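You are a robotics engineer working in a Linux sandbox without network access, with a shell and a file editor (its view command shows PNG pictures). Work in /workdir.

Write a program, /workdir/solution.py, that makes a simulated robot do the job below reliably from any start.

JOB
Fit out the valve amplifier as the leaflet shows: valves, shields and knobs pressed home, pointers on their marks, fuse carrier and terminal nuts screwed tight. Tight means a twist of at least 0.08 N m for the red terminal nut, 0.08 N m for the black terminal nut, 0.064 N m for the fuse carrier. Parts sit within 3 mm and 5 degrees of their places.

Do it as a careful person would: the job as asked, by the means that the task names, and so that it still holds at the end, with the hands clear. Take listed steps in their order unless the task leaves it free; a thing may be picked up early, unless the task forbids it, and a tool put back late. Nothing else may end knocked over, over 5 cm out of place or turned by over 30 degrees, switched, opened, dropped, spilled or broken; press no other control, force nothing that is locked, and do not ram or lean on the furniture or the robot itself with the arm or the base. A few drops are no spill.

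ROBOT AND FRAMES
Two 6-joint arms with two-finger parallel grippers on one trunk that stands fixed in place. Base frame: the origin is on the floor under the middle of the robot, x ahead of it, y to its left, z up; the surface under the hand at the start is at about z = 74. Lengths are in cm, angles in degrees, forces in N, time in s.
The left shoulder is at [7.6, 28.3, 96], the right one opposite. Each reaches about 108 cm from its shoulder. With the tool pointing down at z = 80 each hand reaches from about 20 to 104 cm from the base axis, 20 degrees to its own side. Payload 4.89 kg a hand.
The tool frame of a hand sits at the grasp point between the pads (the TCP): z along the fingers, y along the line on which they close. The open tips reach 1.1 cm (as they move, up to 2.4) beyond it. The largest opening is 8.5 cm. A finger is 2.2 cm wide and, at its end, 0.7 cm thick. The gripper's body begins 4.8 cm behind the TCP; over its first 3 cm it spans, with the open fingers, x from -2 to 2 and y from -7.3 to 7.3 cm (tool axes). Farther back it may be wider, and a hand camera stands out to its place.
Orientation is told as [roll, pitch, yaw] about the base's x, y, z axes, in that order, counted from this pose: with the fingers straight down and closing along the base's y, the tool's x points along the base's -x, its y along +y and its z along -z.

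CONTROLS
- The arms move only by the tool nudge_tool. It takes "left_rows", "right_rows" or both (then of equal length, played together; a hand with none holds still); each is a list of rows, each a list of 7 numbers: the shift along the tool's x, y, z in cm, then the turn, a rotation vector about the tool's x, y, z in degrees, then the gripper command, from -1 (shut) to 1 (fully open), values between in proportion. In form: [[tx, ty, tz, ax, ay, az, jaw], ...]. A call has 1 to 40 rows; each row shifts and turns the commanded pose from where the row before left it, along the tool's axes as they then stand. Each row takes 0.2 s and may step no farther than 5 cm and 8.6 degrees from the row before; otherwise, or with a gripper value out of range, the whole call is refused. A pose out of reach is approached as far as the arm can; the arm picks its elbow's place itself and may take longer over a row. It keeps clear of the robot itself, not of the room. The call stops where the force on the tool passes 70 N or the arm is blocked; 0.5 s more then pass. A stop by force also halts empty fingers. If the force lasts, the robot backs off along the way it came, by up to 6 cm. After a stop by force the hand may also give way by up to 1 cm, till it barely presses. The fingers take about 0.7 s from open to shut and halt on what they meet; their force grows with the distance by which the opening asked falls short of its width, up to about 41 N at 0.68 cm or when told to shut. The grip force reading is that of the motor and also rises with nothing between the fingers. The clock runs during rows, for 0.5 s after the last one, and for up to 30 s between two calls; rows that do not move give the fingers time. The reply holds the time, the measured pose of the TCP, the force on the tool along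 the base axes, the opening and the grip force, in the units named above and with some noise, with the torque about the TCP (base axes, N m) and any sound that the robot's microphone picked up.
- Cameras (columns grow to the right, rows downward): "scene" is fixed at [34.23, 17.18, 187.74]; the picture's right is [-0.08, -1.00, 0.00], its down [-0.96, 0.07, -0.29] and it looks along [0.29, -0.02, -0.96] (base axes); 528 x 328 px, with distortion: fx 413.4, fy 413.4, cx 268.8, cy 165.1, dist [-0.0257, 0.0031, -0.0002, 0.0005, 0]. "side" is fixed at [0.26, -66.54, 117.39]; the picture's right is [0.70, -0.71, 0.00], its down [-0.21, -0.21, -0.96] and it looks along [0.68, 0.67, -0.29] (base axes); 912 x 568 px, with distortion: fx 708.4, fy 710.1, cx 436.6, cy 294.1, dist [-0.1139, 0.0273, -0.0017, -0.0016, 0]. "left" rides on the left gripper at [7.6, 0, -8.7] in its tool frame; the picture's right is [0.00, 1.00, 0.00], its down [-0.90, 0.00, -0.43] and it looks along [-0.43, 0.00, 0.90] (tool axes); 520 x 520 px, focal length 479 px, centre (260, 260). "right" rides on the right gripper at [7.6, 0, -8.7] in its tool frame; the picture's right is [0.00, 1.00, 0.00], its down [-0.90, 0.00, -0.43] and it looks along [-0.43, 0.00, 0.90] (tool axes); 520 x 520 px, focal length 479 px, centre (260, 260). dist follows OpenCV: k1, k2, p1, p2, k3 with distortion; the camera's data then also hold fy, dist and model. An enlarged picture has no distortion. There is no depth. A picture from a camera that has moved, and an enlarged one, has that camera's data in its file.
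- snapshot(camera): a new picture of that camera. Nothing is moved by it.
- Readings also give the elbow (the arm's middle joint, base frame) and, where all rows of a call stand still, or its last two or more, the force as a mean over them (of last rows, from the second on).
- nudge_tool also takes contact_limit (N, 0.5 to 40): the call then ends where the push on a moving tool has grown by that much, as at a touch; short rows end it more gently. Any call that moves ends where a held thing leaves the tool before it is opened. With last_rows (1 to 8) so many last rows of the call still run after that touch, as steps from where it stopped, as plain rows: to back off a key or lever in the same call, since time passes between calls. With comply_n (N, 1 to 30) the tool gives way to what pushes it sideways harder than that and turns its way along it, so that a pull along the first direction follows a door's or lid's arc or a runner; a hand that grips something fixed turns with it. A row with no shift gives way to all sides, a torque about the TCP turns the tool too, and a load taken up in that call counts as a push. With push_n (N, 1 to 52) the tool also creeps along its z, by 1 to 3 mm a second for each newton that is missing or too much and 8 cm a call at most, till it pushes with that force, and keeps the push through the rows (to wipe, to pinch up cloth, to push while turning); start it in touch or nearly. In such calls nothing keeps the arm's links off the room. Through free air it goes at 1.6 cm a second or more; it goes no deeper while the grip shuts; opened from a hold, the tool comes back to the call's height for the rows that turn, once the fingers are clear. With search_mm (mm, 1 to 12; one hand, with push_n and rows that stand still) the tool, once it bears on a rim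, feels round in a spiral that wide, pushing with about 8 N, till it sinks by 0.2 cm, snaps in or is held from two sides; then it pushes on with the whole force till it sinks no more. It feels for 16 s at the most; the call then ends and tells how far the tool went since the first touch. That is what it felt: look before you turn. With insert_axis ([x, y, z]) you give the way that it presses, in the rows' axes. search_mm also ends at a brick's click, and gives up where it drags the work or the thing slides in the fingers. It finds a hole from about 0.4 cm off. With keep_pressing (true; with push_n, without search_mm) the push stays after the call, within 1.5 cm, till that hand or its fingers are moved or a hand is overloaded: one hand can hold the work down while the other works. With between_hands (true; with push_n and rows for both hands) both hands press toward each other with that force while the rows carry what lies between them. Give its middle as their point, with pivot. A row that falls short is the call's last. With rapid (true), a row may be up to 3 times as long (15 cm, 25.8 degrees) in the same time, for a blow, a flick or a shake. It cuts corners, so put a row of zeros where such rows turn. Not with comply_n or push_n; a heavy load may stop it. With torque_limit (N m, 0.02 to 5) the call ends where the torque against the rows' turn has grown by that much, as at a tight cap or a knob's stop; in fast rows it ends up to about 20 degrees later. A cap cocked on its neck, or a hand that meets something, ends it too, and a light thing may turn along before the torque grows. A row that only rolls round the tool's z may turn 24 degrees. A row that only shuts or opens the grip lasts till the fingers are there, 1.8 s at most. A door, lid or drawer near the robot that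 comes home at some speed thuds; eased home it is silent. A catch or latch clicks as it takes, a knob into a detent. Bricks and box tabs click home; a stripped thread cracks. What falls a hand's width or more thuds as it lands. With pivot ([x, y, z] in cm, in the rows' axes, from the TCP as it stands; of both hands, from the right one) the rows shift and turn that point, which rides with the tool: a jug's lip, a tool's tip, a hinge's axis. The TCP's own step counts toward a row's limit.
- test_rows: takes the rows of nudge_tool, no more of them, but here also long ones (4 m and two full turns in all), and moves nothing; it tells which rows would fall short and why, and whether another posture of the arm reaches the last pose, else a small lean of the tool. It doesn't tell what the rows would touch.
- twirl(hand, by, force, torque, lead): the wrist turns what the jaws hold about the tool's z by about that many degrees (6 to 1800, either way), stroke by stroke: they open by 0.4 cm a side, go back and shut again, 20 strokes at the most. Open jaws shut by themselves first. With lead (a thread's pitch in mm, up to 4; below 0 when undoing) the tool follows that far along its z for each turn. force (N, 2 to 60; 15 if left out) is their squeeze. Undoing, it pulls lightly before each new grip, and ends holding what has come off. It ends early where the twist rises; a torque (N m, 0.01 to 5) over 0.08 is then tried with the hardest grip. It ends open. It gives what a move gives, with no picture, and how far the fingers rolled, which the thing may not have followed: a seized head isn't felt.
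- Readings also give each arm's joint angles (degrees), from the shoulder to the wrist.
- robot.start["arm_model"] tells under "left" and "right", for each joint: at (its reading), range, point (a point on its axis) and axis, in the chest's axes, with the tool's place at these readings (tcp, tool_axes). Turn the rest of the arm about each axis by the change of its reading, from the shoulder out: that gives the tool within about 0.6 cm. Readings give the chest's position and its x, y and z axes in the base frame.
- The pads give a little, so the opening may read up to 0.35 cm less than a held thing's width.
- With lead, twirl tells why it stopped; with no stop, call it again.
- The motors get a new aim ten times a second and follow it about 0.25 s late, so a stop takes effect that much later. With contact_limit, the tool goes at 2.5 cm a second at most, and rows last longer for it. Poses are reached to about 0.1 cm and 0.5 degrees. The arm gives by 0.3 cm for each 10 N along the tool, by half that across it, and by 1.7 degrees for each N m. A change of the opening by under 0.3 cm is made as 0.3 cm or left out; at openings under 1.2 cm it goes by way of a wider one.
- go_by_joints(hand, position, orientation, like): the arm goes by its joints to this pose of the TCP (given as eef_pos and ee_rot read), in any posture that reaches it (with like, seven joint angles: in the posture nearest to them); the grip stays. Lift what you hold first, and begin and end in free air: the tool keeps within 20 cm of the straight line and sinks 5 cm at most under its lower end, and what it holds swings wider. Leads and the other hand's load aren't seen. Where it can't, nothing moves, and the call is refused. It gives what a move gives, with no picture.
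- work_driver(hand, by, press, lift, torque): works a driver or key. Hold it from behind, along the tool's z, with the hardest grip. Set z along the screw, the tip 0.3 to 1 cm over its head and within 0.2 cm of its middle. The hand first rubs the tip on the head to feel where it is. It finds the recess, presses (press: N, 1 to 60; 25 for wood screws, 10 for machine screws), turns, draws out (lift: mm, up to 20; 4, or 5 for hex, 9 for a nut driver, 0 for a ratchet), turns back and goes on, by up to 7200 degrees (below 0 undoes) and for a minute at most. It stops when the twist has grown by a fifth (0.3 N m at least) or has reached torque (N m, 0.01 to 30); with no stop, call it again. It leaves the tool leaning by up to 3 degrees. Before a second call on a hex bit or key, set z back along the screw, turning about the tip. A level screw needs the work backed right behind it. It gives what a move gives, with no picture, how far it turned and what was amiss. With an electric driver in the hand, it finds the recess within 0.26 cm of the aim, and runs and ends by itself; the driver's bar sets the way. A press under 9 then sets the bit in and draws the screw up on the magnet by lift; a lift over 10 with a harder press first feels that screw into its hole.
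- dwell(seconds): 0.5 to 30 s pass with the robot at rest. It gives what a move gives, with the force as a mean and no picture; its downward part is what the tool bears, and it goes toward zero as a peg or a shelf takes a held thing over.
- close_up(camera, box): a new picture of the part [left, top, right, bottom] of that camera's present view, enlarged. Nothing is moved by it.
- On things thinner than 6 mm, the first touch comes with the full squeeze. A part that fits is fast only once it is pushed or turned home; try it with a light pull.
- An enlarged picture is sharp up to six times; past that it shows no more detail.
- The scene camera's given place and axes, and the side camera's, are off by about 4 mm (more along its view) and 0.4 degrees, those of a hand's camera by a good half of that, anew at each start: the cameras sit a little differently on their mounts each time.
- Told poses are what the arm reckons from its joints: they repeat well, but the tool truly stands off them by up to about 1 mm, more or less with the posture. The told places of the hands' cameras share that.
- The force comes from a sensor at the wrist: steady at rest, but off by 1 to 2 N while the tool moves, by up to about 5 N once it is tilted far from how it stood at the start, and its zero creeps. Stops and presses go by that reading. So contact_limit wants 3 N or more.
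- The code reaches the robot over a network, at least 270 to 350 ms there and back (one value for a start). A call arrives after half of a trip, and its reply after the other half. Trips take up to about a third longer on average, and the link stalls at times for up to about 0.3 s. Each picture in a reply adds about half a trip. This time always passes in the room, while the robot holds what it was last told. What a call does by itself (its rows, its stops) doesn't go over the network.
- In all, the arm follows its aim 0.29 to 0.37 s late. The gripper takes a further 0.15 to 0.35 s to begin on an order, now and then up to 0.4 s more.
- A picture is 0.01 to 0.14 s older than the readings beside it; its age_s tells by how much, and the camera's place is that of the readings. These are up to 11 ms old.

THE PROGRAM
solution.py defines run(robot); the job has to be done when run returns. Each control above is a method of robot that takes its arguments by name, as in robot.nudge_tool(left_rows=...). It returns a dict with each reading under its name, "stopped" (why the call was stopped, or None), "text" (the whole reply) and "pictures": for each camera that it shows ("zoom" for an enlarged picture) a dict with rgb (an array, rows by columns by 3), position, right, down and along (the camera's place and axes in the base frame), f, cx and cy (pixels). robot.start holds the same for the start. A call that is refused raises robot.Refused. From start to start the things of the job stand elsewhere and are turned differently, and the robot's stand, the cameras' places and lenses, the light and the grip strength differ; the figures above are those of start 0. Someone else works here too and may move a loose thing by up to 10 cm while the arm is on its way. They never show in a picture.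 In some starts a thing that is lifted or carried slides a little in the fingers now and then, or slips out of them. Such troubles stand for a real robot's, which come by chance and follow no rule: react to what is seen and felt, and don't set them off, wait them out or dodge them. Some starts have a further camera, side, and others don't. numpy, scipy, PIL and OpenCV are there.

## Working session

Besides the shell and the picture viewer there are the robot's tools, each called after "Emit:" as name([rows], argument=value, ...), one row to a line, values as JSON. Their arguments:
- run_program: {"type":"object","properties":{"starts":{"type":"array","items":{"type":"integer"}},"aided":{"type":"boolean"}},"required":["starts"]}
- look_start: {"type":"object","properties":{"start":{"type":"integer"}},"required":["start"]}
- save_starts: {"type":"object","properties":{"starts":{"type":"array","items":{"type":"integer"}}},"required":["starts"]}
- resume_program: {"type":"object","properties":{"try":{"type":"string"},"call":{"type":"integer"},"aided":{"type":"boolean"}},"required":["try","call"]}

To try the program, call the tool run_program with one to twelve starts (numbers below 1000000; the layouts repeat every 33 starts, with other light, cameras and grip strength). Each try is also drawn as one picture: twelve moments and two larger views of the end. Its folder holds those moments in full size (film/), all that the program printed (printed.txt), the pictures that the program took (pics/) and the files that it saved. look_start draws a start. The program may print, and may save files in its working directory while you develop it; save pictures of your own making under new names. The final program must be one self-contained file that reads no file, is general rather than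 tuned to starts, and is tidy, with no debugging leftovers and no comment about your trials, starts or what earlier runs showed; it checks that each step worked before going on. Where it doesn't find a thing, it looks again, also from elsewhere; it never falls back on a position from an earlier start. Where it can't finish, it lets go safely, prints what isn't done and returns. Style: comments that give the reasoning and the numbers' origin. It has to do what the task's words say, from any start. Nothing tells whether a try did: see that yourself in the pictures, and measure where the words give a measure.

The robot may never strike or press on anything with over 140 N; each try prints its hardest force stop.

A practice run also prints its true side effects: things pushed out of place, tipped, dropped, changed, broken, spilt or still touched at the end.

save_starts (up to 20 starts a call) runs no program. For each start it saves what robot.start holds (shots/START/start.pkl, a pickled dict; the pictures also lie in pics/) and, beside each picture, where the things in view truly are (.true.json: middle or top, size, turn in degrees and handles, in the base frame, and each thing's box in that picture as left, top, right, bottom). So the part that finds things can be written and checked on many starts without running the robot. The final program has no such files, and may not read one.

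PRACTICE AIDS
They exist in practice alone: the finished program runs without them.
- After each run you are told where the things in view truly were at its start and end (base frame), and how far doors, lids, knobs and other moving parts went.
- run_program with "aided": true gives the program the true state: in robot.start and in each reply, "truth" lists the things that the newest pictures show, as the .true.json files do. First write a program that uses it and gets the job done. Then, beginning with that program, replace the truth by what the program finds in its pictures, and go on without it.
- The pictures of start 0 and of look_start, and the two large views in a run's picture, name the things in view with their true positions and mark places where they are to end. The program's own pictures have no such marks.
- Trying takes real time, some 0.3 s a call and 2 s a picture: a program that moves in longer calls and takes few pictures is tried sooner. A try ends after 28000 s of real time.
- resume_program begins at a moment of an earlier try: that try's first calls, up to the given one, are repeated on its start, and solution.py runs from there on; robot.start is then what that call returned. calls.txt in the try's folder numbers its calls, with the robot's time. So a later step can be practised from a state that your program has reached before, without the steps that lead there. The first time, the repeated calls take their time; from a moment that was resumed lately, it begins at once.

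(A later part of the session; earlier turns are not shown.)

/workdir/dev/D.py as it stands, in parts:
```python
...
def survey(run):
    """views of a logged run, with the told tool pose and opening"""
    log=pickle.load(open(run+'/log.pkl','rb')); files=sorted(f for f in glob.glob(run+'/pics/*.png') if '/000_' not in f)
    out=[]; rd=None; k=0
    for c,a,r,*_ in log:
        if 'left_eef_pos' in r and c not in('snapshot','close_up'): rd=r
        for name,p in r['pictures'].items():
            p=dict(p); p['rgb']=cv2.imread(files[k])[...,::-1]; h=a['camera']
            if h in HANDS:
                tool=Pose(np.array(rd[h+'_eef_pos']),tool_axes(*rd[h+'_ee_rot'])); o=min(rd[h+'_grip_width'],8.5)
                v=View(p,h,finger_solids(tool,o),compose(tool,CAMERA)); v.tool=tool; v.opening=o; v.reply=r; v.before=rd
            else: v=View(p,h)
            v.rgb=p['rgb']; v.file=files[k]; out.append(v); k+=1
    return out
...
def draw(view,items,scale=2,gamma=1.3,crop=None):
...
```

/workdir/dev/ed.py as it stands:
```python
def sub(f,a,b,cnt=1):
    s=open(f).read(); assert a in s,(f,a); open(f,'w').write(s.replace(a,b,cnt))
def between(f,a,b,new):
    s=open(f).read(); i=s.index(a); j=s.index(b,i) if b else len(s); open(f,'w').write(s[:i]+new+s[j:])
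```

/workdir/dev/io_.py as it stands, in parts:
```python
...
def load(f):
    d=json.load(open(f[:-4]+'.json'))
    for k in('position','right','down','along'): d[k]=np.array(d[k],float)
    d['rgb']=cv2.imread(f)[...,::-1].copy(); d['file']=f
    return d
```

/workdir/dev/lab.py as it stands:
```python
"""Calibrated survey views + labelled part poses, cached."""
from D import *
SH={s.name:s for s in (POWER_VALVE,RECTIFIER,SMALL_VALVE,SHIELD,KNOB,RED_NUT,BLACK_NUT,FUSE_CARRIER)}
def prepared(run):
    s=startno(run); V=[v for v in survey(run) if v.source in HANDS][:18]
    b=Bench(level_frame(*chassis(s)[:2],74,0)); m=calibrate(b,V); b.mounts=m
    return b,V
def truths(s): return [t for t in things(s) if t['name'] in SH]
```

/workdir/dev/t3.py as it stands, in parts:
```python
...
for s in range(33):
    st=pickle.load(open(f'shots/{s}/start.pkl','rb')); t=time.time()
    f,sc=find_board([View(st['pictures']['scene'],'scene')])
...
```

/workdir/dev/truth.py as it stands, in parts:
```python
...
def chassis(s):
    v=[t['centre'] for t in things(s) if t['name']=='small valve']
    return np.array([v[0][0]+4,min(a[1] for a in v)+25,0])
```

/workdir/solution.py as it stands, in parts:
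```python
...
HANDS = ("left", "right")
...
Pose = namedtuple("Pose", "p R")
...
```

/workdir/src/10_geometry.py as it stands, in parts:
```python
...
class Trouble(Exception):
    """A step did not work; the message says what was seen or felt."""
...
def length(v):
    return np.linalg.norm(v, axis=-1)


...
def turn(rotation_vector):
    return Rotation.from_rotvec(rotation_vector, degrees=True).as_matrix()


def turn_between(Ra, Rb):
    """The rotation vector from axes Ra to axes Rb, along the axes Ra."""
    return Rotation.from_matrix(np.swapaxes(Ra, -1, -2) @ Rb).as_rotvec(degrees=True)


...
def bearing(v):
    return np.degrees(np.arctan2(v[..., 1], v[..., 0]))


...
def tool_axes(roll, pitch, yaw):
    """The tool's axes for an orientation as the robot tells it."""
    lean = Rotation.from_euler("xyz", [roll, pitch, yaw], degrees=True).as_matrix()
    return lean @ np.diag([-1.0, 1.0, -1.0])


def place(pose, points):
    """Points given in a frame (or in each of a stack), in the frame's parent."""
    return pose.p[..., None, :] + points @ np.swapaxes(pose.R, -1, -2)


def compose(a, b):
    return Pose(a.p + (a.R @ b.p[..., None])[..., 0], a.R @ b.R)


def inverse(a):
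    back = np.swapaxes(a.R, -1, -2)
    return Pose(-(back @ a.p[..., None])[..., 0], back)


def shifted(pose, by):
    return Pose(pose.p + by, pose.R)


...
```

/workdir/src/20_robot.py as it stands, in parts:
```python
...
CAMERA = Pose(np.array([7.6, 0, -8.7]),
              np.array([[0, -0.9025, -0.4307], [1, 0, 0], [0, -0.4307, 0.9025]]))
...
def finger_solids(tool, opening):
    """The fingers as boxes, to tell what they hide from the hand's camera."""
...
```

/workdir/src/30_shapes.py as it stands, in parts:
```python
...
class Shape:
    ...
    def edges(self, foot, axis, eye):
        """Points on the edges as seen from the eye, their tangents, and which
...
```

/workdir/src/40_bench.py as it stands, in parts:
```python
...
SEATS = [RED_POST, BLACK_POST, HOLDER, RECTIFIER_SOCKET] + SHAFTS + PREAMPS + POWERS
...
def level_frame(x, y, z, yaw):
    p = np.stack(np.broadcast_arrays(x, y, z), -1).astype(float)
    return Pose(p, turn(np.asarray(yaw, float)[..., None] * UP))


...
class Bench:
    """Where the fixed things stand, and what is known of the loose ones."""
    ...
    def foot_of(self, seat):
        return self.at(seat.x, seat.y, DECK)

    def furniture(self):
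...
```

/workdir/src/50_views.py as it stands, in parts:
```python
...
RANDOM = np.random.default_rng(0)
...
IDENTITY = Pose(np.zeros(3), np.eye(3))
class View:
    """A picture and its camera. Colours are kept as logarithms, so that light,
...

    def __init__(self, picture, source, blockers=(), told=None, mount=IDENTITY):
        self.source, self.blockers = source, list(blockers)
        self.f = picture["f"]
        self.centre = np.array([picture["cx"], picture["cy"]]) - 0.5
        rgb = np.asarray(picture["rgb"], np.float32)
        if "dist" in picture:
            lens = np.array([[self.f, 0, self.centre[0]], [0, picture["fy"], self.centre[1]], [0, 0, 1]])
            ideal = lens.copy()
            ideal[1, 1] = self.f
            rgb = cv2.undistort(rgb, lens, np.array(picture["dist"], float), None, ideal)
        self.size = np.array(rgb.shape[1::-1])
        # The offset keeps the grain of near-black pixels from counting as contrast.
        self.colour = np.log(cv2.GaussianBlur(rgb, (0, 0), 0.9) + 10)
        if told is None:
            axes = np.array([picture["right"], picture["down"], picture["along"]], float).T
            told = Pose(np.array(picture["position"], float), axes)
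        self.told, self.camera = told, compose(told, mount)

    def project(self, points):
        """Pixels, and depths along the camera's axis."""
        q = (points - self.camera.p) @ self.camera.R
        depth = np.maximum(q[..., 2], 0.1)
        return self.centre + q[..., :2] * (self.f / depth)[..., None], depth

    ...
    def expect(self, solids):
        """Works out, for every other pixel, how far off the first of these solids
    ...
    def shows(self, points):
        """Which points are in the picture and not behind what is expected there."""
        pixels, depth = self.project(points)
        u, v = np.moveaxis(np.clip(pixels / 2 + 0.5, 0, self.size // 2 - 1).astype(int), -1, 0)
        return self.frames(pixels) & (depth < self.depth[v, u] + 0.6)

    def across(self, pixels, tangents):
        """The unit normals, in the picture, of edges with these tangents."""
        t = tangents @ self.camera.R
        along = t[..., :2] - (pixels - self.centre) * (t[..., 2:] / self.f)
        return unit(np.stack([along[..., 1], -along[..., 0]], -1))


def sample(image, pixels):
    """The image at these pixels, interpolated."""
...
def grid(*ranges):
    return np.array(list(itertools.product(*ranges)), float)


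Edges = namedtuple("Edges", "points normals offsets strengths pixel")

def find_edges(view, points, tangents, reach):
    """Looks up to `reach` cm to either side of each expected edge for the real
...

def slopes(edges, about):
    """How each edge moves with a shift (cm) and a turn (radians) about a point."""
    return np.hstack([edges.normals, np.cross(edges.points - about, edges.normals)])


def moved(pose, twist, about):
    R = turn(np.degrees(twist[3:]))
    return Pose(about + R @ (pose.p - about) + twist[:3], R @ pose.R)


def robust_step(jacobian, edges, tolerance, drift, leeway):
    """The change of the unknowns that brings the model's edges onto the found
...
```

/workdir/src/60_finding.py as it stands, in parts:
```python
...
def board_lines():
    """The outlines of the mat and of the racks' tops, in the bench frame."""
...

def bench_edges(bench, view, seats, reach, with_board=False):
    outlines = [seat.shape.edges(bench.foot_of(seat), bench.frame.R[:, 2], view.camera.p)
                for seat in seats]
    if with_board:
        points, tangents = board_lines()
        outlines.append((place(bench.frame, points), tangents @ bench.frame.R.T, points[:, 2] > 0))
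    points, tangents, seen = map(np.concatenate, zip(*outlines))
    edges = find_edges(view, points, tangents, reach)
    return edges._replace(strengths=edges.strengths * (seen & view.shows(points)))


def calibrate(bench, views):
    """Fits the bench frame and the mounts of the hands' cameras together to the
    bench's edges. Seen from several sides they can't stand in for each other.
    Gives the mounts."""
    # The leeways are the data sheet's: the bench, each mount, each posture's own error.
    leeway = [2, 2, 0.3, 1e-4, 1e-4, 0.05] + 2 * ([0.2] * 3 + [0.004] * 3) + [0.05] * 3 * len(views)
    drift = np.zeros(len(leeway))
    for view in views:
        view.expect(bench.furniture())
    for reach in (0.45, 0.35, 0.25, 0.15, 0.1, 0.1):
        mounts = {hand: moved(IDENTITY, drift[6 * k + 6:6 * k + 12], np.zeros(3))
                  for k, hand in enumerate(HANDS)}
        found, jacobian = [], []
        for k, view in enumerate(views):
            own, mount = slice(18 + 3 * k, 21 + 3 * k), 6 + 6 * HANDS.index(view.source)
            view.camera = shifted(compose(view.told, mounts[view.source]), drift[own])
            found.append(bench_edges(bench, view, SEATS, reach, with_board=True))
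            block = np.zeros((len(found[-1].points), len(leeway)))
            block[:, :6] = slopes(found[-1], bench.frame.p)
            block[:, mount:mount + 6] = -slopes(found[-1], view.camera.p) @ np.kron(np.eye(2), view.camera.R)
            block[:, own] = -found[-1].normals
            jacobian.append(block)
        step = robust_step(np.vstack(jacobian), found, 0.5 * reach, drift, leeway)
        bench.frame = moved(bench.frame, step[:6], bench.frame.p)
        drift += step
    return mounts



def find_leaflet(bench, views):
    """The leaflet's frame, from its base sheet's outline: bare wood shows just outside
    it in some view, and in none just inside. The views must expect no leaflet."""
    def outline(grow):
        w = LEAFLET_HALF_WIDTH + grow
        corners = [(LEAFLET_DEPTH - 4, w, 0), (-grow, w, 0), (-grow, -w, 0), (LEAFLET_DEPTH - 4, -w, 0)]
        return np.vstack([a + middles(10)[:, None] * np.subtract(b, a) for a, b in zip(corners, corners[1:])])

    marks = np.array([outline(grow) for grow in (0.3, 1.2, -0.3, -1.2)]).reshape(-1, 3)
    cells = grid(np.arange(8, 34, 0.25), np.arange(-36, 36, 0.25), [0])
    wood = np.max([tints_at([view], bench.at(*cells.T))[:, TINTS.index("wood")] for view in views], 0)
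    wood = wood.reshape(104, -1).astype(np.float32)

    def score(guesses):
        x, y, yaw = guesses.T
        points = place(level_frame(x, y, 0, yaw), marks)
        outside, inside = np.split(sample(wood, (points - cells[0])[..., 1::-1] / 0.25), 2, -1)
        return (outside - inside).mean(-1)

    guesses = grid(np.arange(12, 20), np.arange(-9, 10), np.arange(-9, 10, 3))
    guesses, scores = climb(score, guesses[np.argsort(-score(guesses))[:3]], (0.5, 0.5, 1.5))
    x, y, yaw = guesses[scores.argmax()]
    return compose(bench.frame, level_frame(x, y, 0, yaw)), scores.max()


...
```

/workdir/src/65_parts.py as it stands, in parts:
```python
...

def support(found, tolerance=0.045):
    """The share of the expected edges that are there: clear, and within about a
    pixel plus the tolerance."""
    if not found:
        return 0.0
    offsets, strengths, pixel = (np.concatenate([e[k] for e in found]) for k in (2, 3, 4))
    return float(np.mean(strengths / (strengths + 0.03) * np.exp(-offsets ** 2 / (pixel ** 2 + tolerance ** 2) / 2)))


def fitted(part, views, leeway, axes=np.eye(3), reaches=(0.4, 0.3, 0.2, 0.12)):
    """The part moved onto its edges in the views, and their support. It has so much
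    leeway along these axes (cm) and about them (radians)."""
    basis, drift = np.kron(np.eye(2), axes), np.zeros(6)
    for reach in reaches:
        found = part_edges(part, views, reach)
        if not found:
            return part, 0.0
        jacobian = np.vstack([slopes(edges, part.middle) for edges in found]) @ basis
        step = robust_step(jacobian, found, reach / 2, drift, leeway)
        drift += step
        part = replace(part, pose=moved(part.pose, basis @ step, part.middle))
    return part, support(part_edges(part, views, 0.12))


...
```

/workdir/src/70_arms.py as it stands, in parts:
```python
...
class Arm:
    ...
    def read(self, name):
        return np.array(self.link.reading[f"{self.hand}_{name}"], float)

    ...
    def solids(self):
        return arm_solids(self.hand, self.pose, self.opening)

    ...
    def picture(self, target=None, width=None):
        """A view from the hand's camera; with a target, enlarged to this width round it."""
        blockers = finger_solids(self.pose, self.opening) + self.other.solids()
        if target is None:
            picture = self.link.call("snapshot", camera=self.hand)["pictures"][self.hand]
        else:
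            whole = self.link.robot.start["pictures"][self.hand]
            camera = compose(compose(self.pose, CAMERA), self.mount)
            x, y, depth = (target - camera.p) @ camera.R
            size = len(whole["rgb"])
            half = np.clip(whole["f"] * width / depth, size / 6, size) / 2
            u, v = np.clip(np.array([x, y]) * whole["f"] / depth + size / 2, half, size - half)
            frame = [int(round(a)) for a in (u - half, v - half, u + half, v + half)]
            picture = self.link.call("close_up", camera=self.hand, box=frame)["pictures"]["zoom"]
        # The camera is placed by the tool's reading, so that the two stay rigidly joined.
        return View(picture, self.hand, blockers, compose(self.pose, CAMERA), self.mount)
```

View /workdir/view/a.png

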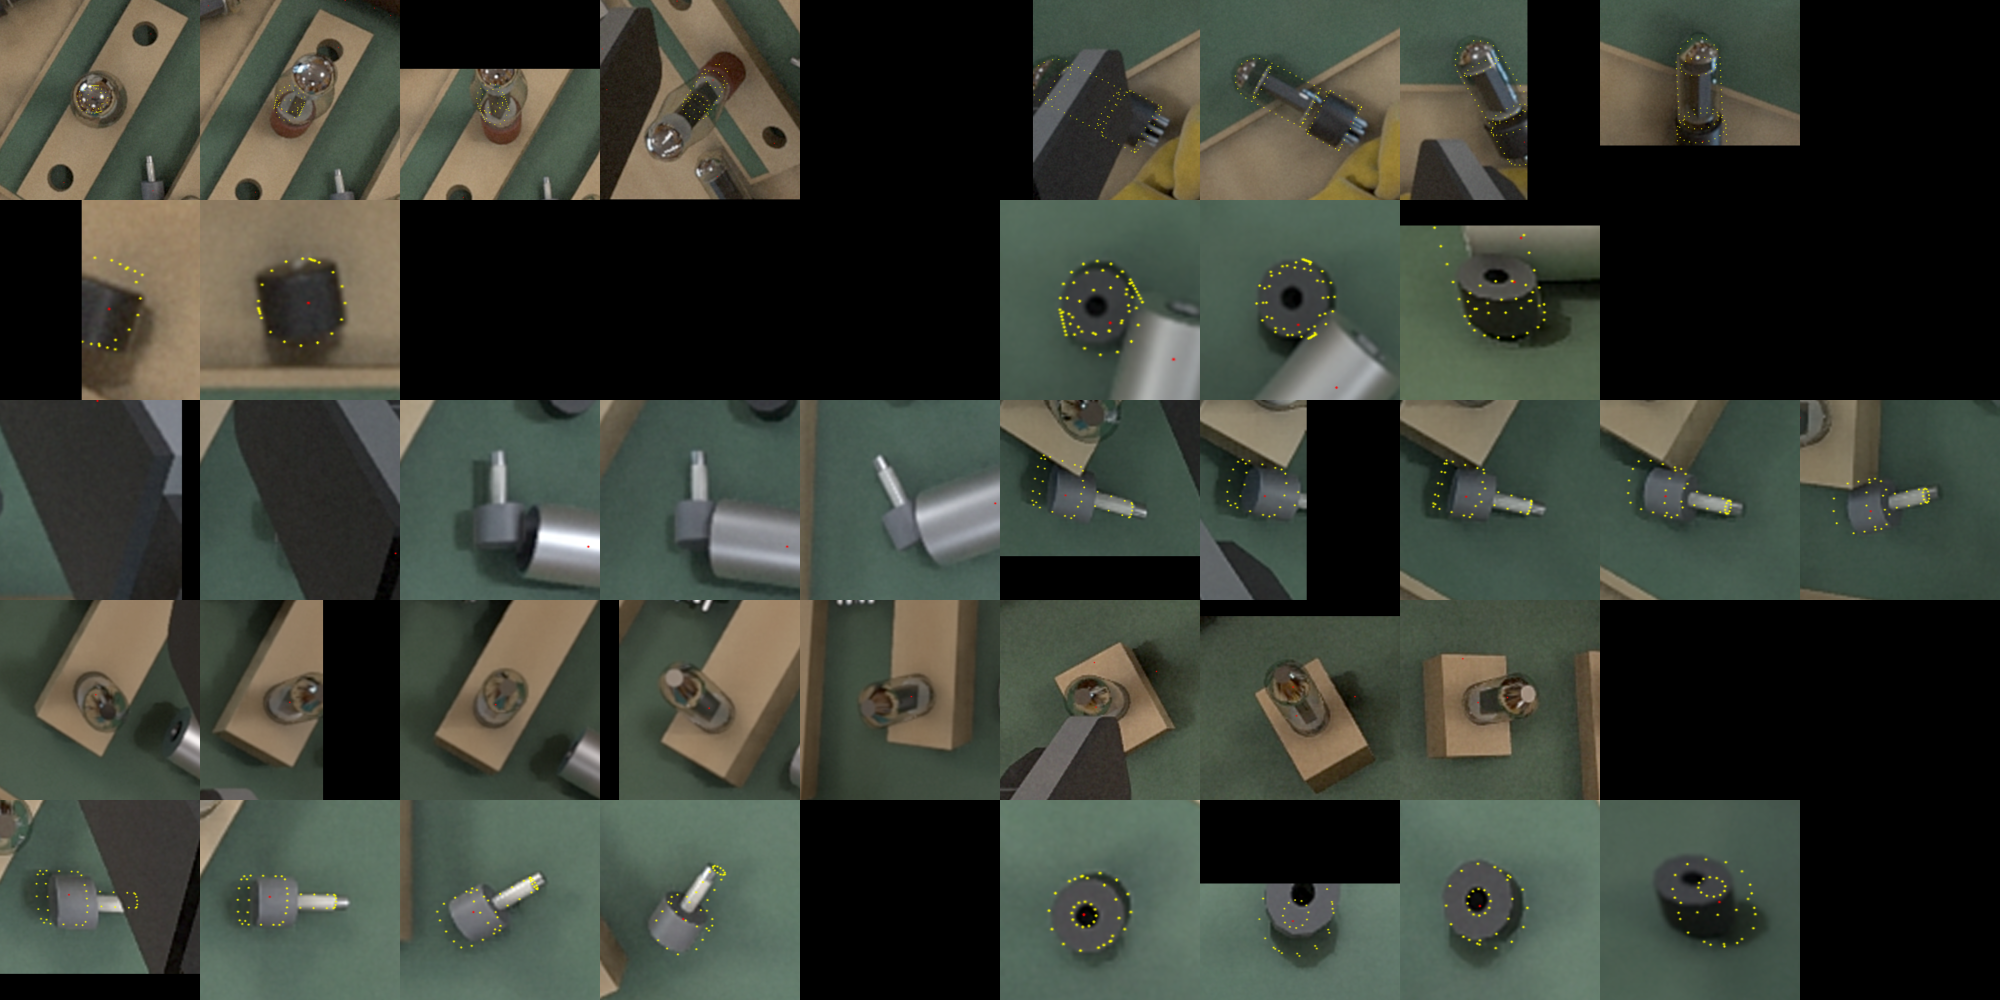

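```bash
cd /workdir && cat > dev/o9.py <<'E'
from lab import *
for s in range(12):
    b,V=prepared(f'runs/008_start{s}')
    sup=[support([e._replace(**{k:getattr(e,k)[e.strengths>0] for k in e._fields})]) for e in (bench_edges(b,v,SEATS,.15,True) for v in V)]
    print(s,b.frame.p-chassis(s),*[(b.mounts[h].p,turn_between(np.eye(3),b.mounts[h].R)) for h in HANDS])
    if s in(0,2): print(np.array(sup))
E
python dev/o9.py 2>&1 | sed 's/array//g'
```

```text
0 [-0.01 -0.01 73.9 ] (([ 0.03, -0.03,  0.33]), ([ 0.04, -0.01,  0.03])) (([ 0.03,  0.22, -0.31]), ([ 0.09, -0.05,  0.06]))
[0.87 0.82 0.85 0.82 0.83 0.83 0.81 0.85 0.85 0.91 0.81 0.83 0.82 0.82 0.78 0.84 0.9  0.82]
1 [ 0.02 -0.03 73.91] (([ 0.01,  0.02, -0.2 ]), ([-0.12, -0.22, -0.26])) (([ 0.25,  0.14, -0.09]), ([0.19, 0.07, 0.11]))
2 [-0.05  0.05 73.82] (([0.16, 0.06, 0.05]), ([0.12, 0.28, 0.15])) (([-0.09, -0.  ,  0.18]), ([-0.28, -0.19, -0.17]))
[0.59 0.84 0.84 0.35 0.8  0.83 0.85 0.88 0.5  0.89 0.79 0.8  0.78 0.79 0.82 0.82 0.88 0.76]
3 [ 0.05 -0.09 73.97] (([-0.05, -0.05, -0.4 ]), ([-0.19,  0.24,  0.07])) (([-0.11, -0.02,  0.34]), ([ 0.12, -0.14, -0.03]))
4 [ 0.02  0.02 73.95] (([ 0.14, -0.02,  0.06]), ([ 0.11, -0.04,  0.02])) (([ 0.02, -0.3 , -0.02]), ([-0.04,  0.02, -0.1 ]))
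5 [-0.07  0.05 74.01] (([ 0.03, -0.15,  0.35]), ([ 0.15,  0.2 , -0.02])) (([0.07, 0.11, 0.07]), ([-0.  ,  0.14,  0.02]))
6 [ 0.03  0.01 73.96] (([ 0.03, -0.04, -0.07]), ([ 0.24, -0.13, -0.11])) (([ 0.03,  0.2 , -0.13]), ([-0.05,  0.08,  0.13]))
7 [ 0.03 -0.04 73.97] (([ 0.01, -0.11,  0.19]), ([ 0.07,  0.18, -0.13])) (([0.  , 0.08, 0.29]), ([ 0.14, -0.04, -0.17]))
8 [ 0.1  -0.01 73.98] (([ 0.21,  0.06, -0.03]), ([-0.05,  0.12, -0.07])) (([ 0.06, -0.09,  0.36]), ([ 0.14, -0.02, -0.28]))
9 [ 0.01 -0.03 73.98] (([ 0.06, -0.03,  0.36]), ([0.18, 0.01, 0.14])) (([0.1 , 0.17, 0.32]), ([-0.04,  0.04,  0.27]))
10 [ 0.02 -0.   73.95] (([0.07, 0.07, 0.13]), ([-0.  , -0.26,  0.08])) (([-0.07, -0.09, -0.01]), ([ 0.12,  0.25, -0.12]))
11 [ 0.05 -0.04 73.91] (([-0.07, -0.22, -0.25]), ([-0.19, -0.04, -0.05])) (([ 0.23, -0.06,  0.08]), ([0.16, 0.04, 0.07]))
```

```bash
cd /workdir && head -20 runs/008_start2/printed.txt; python - <<'E'
import sys; sys.path.insert(0,'dev')
from lab import *
for s in range(12):
    V=[v for v in survey(f'runs/008_start{s}') if v.source in HANDS]
    o=[]
    for v in V:
        p=v.reply['pictures'][v.source]; R=np.array([p['right'],p['down'],p['along']]).T
        o.append((length(np.array(p['position'])-v.told.p),length(turn_between(R,v.told.R))))
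    print(s,np.array(o).max(0),np.array(o).argmax(0))
print({k:v for k,v in V[0].reply.items() if k!='pictures'}); print(V[0].reply['pictures'])
E
```

```text
left 5.5 [ 0.03 -0.02  0.03] [0.3  0.11 0.  ] [17.93 29.32 65.5  77.09 71.35 45.  ]
   cam off [0.01 0.01 0.07] [ 0.03 -0.11 -0.06]
left 8.5 [-0.01  0.05 -0.02] [-0.41 -0.23 -0.03] [22.46 56.64 32.53 87.46 82.85 22.13]
   cam off [ 0.03 -0.05 -0.03] [-0.11 -0.11 -0.08]
left 12.8 [-0.05 -0.05 -0.06] [ 0.08 -0.27  0.24] [ 37.98  66.61  24.27  86.55 127.41 -46.76]
   cam off [-0.04 -0.02 -0.07] [-0.    0.19  0.06]
left 20.2 [0.09 0.07 0.05] [ 0.02 -0.16 -0.32] [  2.95  44.27  90.96 160.96  36.87 106.63]
   cam off [0.01 0.03 0.05] [ 0.05 -0.08  0.01]
left 23.1 [ 0.02  0.   -0.03] [0.24 0.06 0.21] [ -2.3   36.52  72.08 131.44  62.09 122.66]
   cam off [0.02 0.06 0.01] [ 0.12 -0.11 -0.06]
left 25.7 [-0.02  0.02  0.02] [-0.09  0.23 -0.05] [-13.11  37.71  65.63 120.35  58.39 110.94]
   cam off [-0.01  0.04 -0.01] [ 0.11 -0.03 -0.03]
left 28.0 [-0.03 -0.02 -0.04] [-0.1  -0.09  0.  ] [-13.    25.2   78.26 111.4   65.68 108.71]
   cam off [-0.01  0.03  0.01] [ 0.08  0.05 -0.09]
left 31.1 [-0.02 -0.06 -0.  ] [ 0.1  -0.09 -0.  ] [-12.28   3.84 101.97 100.01  65.11  76.44]
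   cam off [-0.01 -0.01 -0.02] [ 0.07 -0.14 -0.14]
left 34.0 [0.05 0.04 0.05] [ 0.14  0.15 -0.03] [  9.91  17.45  92.9  120.55  75.55  66.7 ]
   cam off [0.   0.06 0.02] [ 0.05 -0.13 -0.11]
right 41.3 [-0.03  0.04 -0.08] [-0.01  0.01 -0.18] [ 3.32 22.94 73.09 70.56 88.57  3.  ]
   cam off [0.   0.02 0.03] [-0.02  0.01  0.03]
0 [0.17 0.34] [9 6]
1 [0.16 0.47] [14 11]
2 [0.11 0.23] [12 10]
3 [0.16 0.21] [13  1]
4 [0.21 0.23] [17  0]
5 [0.14 0.28] [11  1]
6 [0.2  0.17] [17  0]
7 [0.18 0.29] [15  9]
8 [0.16 0.26] [9 0]
9 [0.16 0.22] [11  6]
10 [0.18 0.27] [13 13]
11 [0.18 0.33] [8 7]
{'stopped': None, 'text': 'taken', 'taken': ''}
{'left': {'position': array([ 56.03,  -0.04, 116.  ]), 'right': array([-0.5 ,  0.87, -0.  ]), 'down': array([ 0.87,  0.5 , -0.  ]), 'along': array([-0., -0., -1.]), 'f': 479.1, 'cx': 260.0, 'cy': 260.0, 'age_s': 0.025}}
```

```bash
cd /workdir && cat > dev/o10.py <<'E'
from lab import *
np.set_printoptions(precision=3)
for s in range(12):
    out=[]
    for own in (0,1):
        V=[v for v in survey(f'runs/008_start{s}') if v.source in HANDS][:18]
        if own:
            for v in V:
                p=v.reply['pictures'][v.source]; R=np.array([p['right'],p['down'],p['along']]).T
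                v.told=v.camera=Pose(np.array(p['position']),Rotation.from_matrix(R).as_matrix())
        b=Bench(level_frame(*chassis(s)[:2],74,0)); m=calibrate(b,V)
        off=np.array([v.camera.p-compose(v.told,m[v.source]).p for v in V])
        sup=[support([e._replace(**{k:getattr(e,k)[e.strengths>0] for k in e._fields})]) for e in (bench_edges(b,v,SEATS,.15,True) for v in V)]
        out+= [off.std(0),np.min(sup).round(2),np.mean(sup).round(3)]
    print(s,*out)
print(repr(p['right'].tolist()),p['position'].tolist())
E
python dev/o10.py
```

```text
0 [0.045 0.03  0.022] 0.78 0.835 [0.046 0.023 0.018] 0.78 0.839
1 [0.052 0.039 0.04 ] 0.71 0.832 [0.022 0.028 0.014] 0.73 0.836
2 [0.117 0.056 0.047] 0.35 0.767 [0.118 0.056 0.055] 0.37 0.762
3 [0.03  0.031 0.027] 0.79 0.847 [0.032 0.045 0.015] 0.8 0.848
4 [0.036 0.034 0.017] 0.79 0.845 [0.034 0.026 0.021] 0.79 0.845
5 [0.079 0.045 0.026] 0.5 0.801 [0.072 0.052 0.033] 0.6 0.812
6 [0.048 0.049 0.02 ] 0.75 0.83 [0.029 0.02  0.017] 0.76 0.831
7 [0.046 0.036 0.028] 0.81 0.854 [0.035 0.024 0.02 ] 0.81 0.861
8 [0.036 0.029 0.023] 0.8 0.86 [0.021 0.039 0.021] 0.81 0.86
9 [0.031 0.013 0.011] 0.81 0.866 [0.025 0.021 0.009] 0.82 0.869
10 [0.038 0.024 0.021] 0.81 0.855 [0.022 0.045 0.019] 0.81 0.861
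11 [0.06  0.03  0.028] 0.22 0.776 [0.029 0.041 0.025] 0.66 0.826
[0.8069, 0.4648, 0.3645] [59.62, -41.01, 111.08]
```

```bash
cd /workdir && cat > dev/o11.py <<'E'
from lab import *
ims=[]
b,V=prepared('runs/008_start2')
for k in (0,3,8):
    v=V[k]; print(k,v.reply['pictures'][v.source], v.before['text'][:600] if k==3 else '')
    e=bench_edges(b,v,SEATS,.15,True); ims.append(cv2.resize(draw(v,[(e.points,(0,0,255))],scale=2),(660,660),interpolation=cv2.INTER_AREA))
cv2.imwrite('view/a.png',np.hstack(ims))
E
python dev/o11.py
```

```text
0 {'position': array([ 56.18,   1.03, 115.96]), 'right': array([-0.5 ,  0.87,  0.  ]), 'down': array([0.87, 0.5 , 0.  ]), 'along': array([-0.,  0., -1.]), 'f': 479.1, 'cx': 260.0, 'cy': 260.0, 'age_s': 0.076} 
3 {'position': array([ 74.14,   8.33, 100.77]), 'right': array([-0.97, -0.12, -0.22]), 'down': array([ 0.01,  0.86, -0.5 ]), 'along': array([ 0.25, -0.49, -0.84]), 'f': 479.1, 'cx': 260.0, 'cy': 260.0, 'age_s': 0.078} t: 20.2
left_eef_pos: [76.9, 5.62, 89.92]
left_ee_rot: [-21.7, 54.6, 79.0]
left_ft_force: [0.5, -2.5, 3.3]
left_torque: [0.53, 0.11, 0.0]
left_grip_width: 8.5
left_grasp_force: 0.1
left_joint angles: [2.9, 44.3, 0.0, 90.8, 160.9, 36.7, 106.2]
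left_elbow: [35.62, 39.8, 126.41]
right_eef_pos: [38.01, -50.0, 104.03]
right_ee_rot: [0.0, 0.0, 0.0]
right_ft_force: [-0.1, -0.1, 0.1]
right_torque: [0.01, -0.01, -0.01]
right_grip_width: 8.5
right_grasp_force: 0.1
right_joint angles: [-38.0, -26.0, 0.0, 124.7, 98.8, 90.0, -38.0]
right_elbow: [-8.2, -30.01, 134.2]
left joints allow a turn about the tool'
8 {'position': array([ 59.72,   8.25, 111.09]), 'right': array([-0.81,  0.53, -0.26]), 'down': array([0.47, 0.84, 0.27]), 'along': array([ 0.36,  0.1 , -0.93]), 'f': 479.1, 'cx': 260.0, 'cy': 260.0, 'age_s': 0.092} 
```

View /workdir/view/a.png

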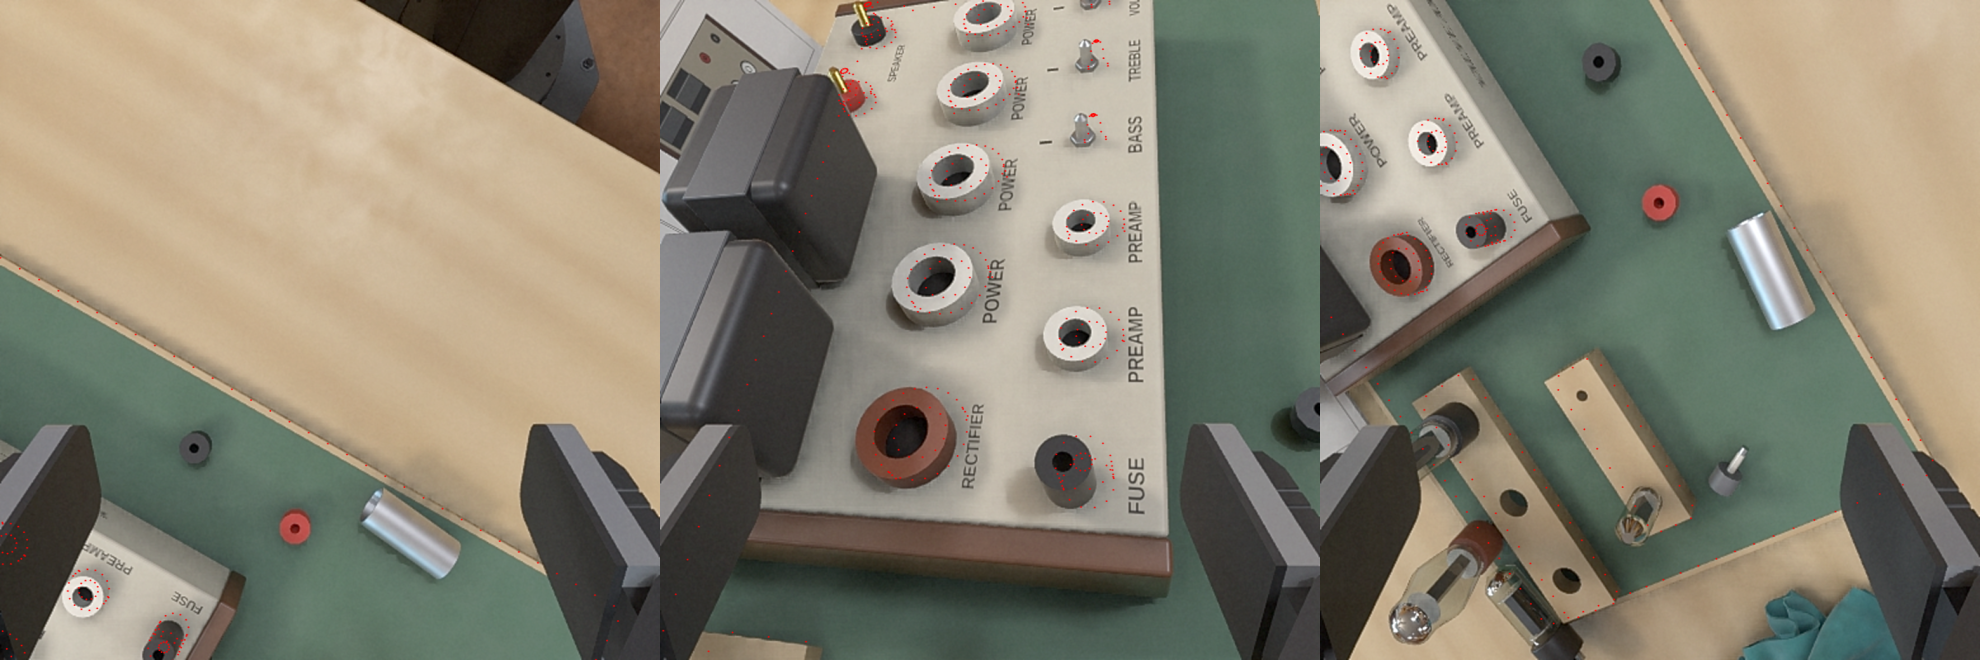

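```bash
cd /workdir && python - <<'E'
import sys; sys.path.insert(0,'dev')
from lab import *
np.set_printoptions(precision=3)
o=[]
for s in range(33):
    st=pickle.load(open(f'shots/{s}/start.pkl','rb'))
    for h in HANDS:
        t=Pose(np.array(st[h+'_eef_pos']),tool_axes(*st[h+'_ee_rot'])); v=View(st['pictures'][h],h); c=compose(inverse(t),v.told)
        o.append([*c.p,*turn_between(CAMERA.R,c.R),v.f])
o=np.array(o); print(o.mean(0),o.std(0),o.min(0),o.max(0))
print(CAMERA.R@turn(o.mean(0)[3:6]))
from ed import *
f='src/50_views.py'
sub(f,'''Edges = namedtuple(''','''def crispness(view, points, tangents, width):
    """For each point, from 0 to 1: is there an edge within `width` cm of it?"""
    pixels, depth = view.project(points)
    step = view.across(pixels, tangents) * np.maximum(width * view.f / depth, 1.2)[..., None]
    contrast = length(sample(view.colour, pixels + step) - sample(view.colour, pixels - step))
    return contrast / (contrast + 0.2)


Edges = namedtuple(''')
sub(f,'''    def __init__(self, picture, source, blockers=(), told=None, mount=IDENTITY):
        self.source, self.blockers = source, list(blockers)''','''    def __init__(self, picture, source, mount=IDENTITY):
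        self.source, self.blockers = source, []''')
between(f,'        if told is None:','    def project','''        axes = np.array([picture["right"], picture["down"], picture["along"]], float).T
        self.told = Pose(np.array(picture["position"], float), Rotation.from_matrix(axes).as_matrix())
        self.camera = compose(self.told, mount)
        # For a hand's camera: where the tool was when the picture was taken.
        self.tool = compose(self.told, inverse(CAMERA))

''')
f='src/70_arms.py'
sub(f,'''        blockers = finger_solids(self.pose, self.opening) + self.other.solids()
''','')
between(f,"        # The camera is placed by the tool's reading",None,'''        view = View(picture, self.hand, self.mount)
        view.blockers = finger_solids(view.tool, self.opening) + self.other.solids()
        return view
''')
sub('dev/D.py',"v=View(p,h,finger_solids(tool,o),compose(tool,CAMERA)); v.tool=tool;","v=View(p,h); v.blockers=finger_solids(v.tool,o);")
f='src/60_finding.py'
between(f,'def bench_edges(','def calibrate','''def bench_outlines(bench, view, seats, with_board=False):
    """The edges of these seats that the view should show: points and tangents."""
    outlines = [seat.shape.edges(bench.foot_of(seat), bench.frame.R[:, 2], view.camera.p)
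                for seat in seats]
    if with_board:
        points, tangents = board_lines()
        outlines.append((place(bench.frame, points), tangents @ bench.frame.R.T, points[:, 2] > 0))
    points, tangents, seen = map(np.concatenate, zip(*outlines))
    seen &= view.shows(points)
    return points[seen], tangents[seen]


def coarse_shift(view, points, tangents, reach):
    """The shift of the camera across its view that lays the edges best on the picture's."""
    steps = np.linspace(-reach, reach, 15)
    shifts = grid(steps, steps, [0]) @ view.camera.R.T
    return shifts[crispness(view, points - shifts[:, None], tangents, reach / 8).sum(-1).argmax()]


''')
between(f,'    drift = np.zeros(len(leeway))','def find_leaflet','''    drift = np.zeros(len(leeway))
    for k, view in enumerate(views):
        view.expect(bench.furniture())
        points, tangents = bench_outlines(bench, view, SEATS)
        if len(points) > 100:
            drift[18 + 3 * k:21 + 3 * k] = coarse_shift(view, points, tangents, 1.1)
    # The board's edges run in close pairs, so they join in only once the fit is near.
    for reach, with_board in ((0.25, False), (0.3, False), (0.25, False), (0.25, True),
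                              (0.15, True), (0.1, True), (0.1, True)):
        mounts = {hand: moved(IDENTITY, drift[6 * k + 6:6 * k + 12], np.zeros(3))
                  for k, hand in enumerate(HANDS)}
        found, jacobian = [], []
        for k, view in enumerate(views):
            own, mount = slice(18 + 3 * k, 21 + 3 * k), 6 + 6 * HANDS.index(view.source)
            view.camera = shifted(compose(view.told, mounts[view.source]), drift[own])
            points, tangents = bench_outlines(bench, view, SEATS, with_board)
            if len(points) > (10 if with_board else 100):
                found.append(find_edges(view, points, tangents, reach))
                block = np.zeros((len(points), len(leeway)))
                block[:, :6] = slopes(found[-1], bench.frame.p)
                block[:, mount:mount + 6] = -slopes(found[-1], view.camera.p) @ np.kron(np.eye(2), view.camera.R)
                block[:, own] = -found[-1].normals
                jacobian.append(block)
        if not found:
            raise Trouble("the chassis is in none of the hands' pictures")
        step = robust_step(np.vstack(jacobian), found, 0.5 * reach, drift, leeway)
        bench.frame = moved(bench.frame, step[:6], bench.frame.p)
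        drift += step
    return mounts, support(found)


''')
s=open('src/65_parts.py').read(); i=s.index('def support('); j=s.index('def fitted(')
open('src/65_parts.py','w').write(s[:i]+s[j:]); sub('src/50_views.py','def slopes(',s[i:j]+'def slopes(')
sub('dev/lab.py','m=calibrate(b,V);','m,b.support=calibrate(b,V);')
E
cat > dev/o9.py <<'E'
from lab import *
np.set_printoptions(precision=2)
for s in range(12):
    V=[v for v in survey(f'runs/008_start{s}') if v.source in HANDS][:18]
    b=Bench(level_frame(*(chassis(s)[:2]+RANDOM.normal(0,.3,2)),74,RANDOM.normal(0,.5))); m,sc=calibrate(b,V)
    off=np.array([v.camera.p-compose(v.told,m[v.source]).p for v in V])
    sup=[support([find_edges(v,*o,.15)]) for v in V for o in [bench_outlines(b,v,SEATS,True)] if len(o[0])>10]
    print(s,b.frame.p-chassis(s),round(bearing(b.frame.R[:,0]),2),*[(m[h].p,turn_between(np.eye(3),m[h].R)) for h in HANDS],off.std(0),round(min(sup),2),round(sc,2))
E
python dev/o9.py 2>&1 | sed 's/array//g'
```

```text
[  7.563   0.01   -8.686   0.016  -0.009  -0.005 479.1  ] [0.061 0.061 0.026 0.053 0.06  0.067 0.   ] [  7.44   -0.108  -8.73   -0.113  -0.142  -0.187 479.1  ] [  7.69    0.137  -8.63    0.156   0.148   0.173 479.1  ]
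[[ 0.    -0.903 -0.43 ]
 [ 1.     0.    -0.   ]
 [ 0.    -0.43   0.903]]
0 [-0.06 -0.05 73.92] -0.15 (([ 0.  , -0.05,  0.27]), ([0.06, 0.03, 0.15])) (([ 0.03,  0.17, -0.36]), ([ 0.01, -0.03,  0.14])) [0.05 0.02 0.02] 0.71 0.78
1 [-0.04 -0.11 73.92] -0.01 (([ 0.01, -0.01, -0.23]), ([-0.12, -0.22, -0.1 ])) (([ 0.26,  0.13, -0.17]), ([0.22, 0.02, 0.24])) [0.02 0.03 0.01] 0.7 0.77
2 [-0.01 -0.   73.97] -0.02 (([0.38, 0.01, 0.04]), ([0.13, 0.13, 0.25])) (([-0.1 ,  0.01,  0.03]), ([-0.28, -0.15, -0.06])) [0.04 0.03 0.02] 0.67 0.77
3 [ 0.   -0.11 74.  ] -0.15 (([-0.05, -0.06, -0.45]), ([-0.12,  0.28,  0.13])) (([-0.11, -0.05,  0.28]), ([ 0.04, -0.13,  0.02])) [0.03 0.05 0.02] 0.7 0.79
4 [ 0.07 -0.08 73.94] -0.09 (([ 0.14, -0.09,  0.07]), ([ 0.05, -0.04, -0.01])) (([ 0.04, -0.31, -0.05]), ([ 0.02, -0.01, -0.11])) [0.03 0.03 0.02] 0.72 0.79
5 [-0.03  0.1  74.05] -0.01 (([ 0.06, -0.19,  0.34]), ([ 0.15,  0.17, -0.03])) (([0.06, 0.09, 0.01]), ([ 0.02,  0.15, -0.01])) [0.04 0.05 0.02] 0.66 0.76
6 [ 0.09  0.06 73.99] 0.07 (([ 0.02, -0.09, -0.11]), ([ 0.18, -0.11, -0.13])) (([ 0.02,  0.16, -0.21]), ([-0.04,  0.08,  0.02])) [0.03 0.02 0.02] 0.69 0.77
7 [ 0.05  0.05 73.96] 0.08 (([ 0.03, -0.13,  0.22]), ([ 0.02,  0.16, -0.16])) (([-0.01,  0.04,  0.24]), ([ 0.12, -0.04, -0.22])) [0.04 0.02 0.02] 0.71 0.8
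8 [ 0.1   0.03 74.  ] 0.07 (([ 0.23,  0.02, -0.09]), ([-0.04,  0.09, -0.04])) (([ 0.01, -0.15,  0.27]), ([ 0.13,  0.04, -0.29])) [0.02 0.04 0.02] 0.75 0.79
9 [ 0.01  0.04 74.02] 0.05 (([ 0.08, -0.06,  0.31]), ([ 0.15, -0.03, -0.01])) (([0.11, 0.13, 0.24]), ([-0.02,  0.01,  0.1 ])) [0.02 0.02 0.01] 0.74 0.81
10 [ 0.07 -0.11 73.95] -0.04 (([0.06, 0.02, 0.13]), ([-0.03, -0.24,  0.12])) (([-0.09, -0.11, -0.06]), ([ 0.15,  0.26, -0.1 ])) [0.02 0.04 0.02] 0.74 0.79
11 [ 0.09 -0.12 73.91] -0.0 (([-0.05, -0.27, -0.24]), ([-0.22, -0.13, -0.05])) (([ 0.24, -0.07,  0.05]), ([0.25, 0.08, 0.04])) [0.02 0.04 0.02] 0.65 0.77
```

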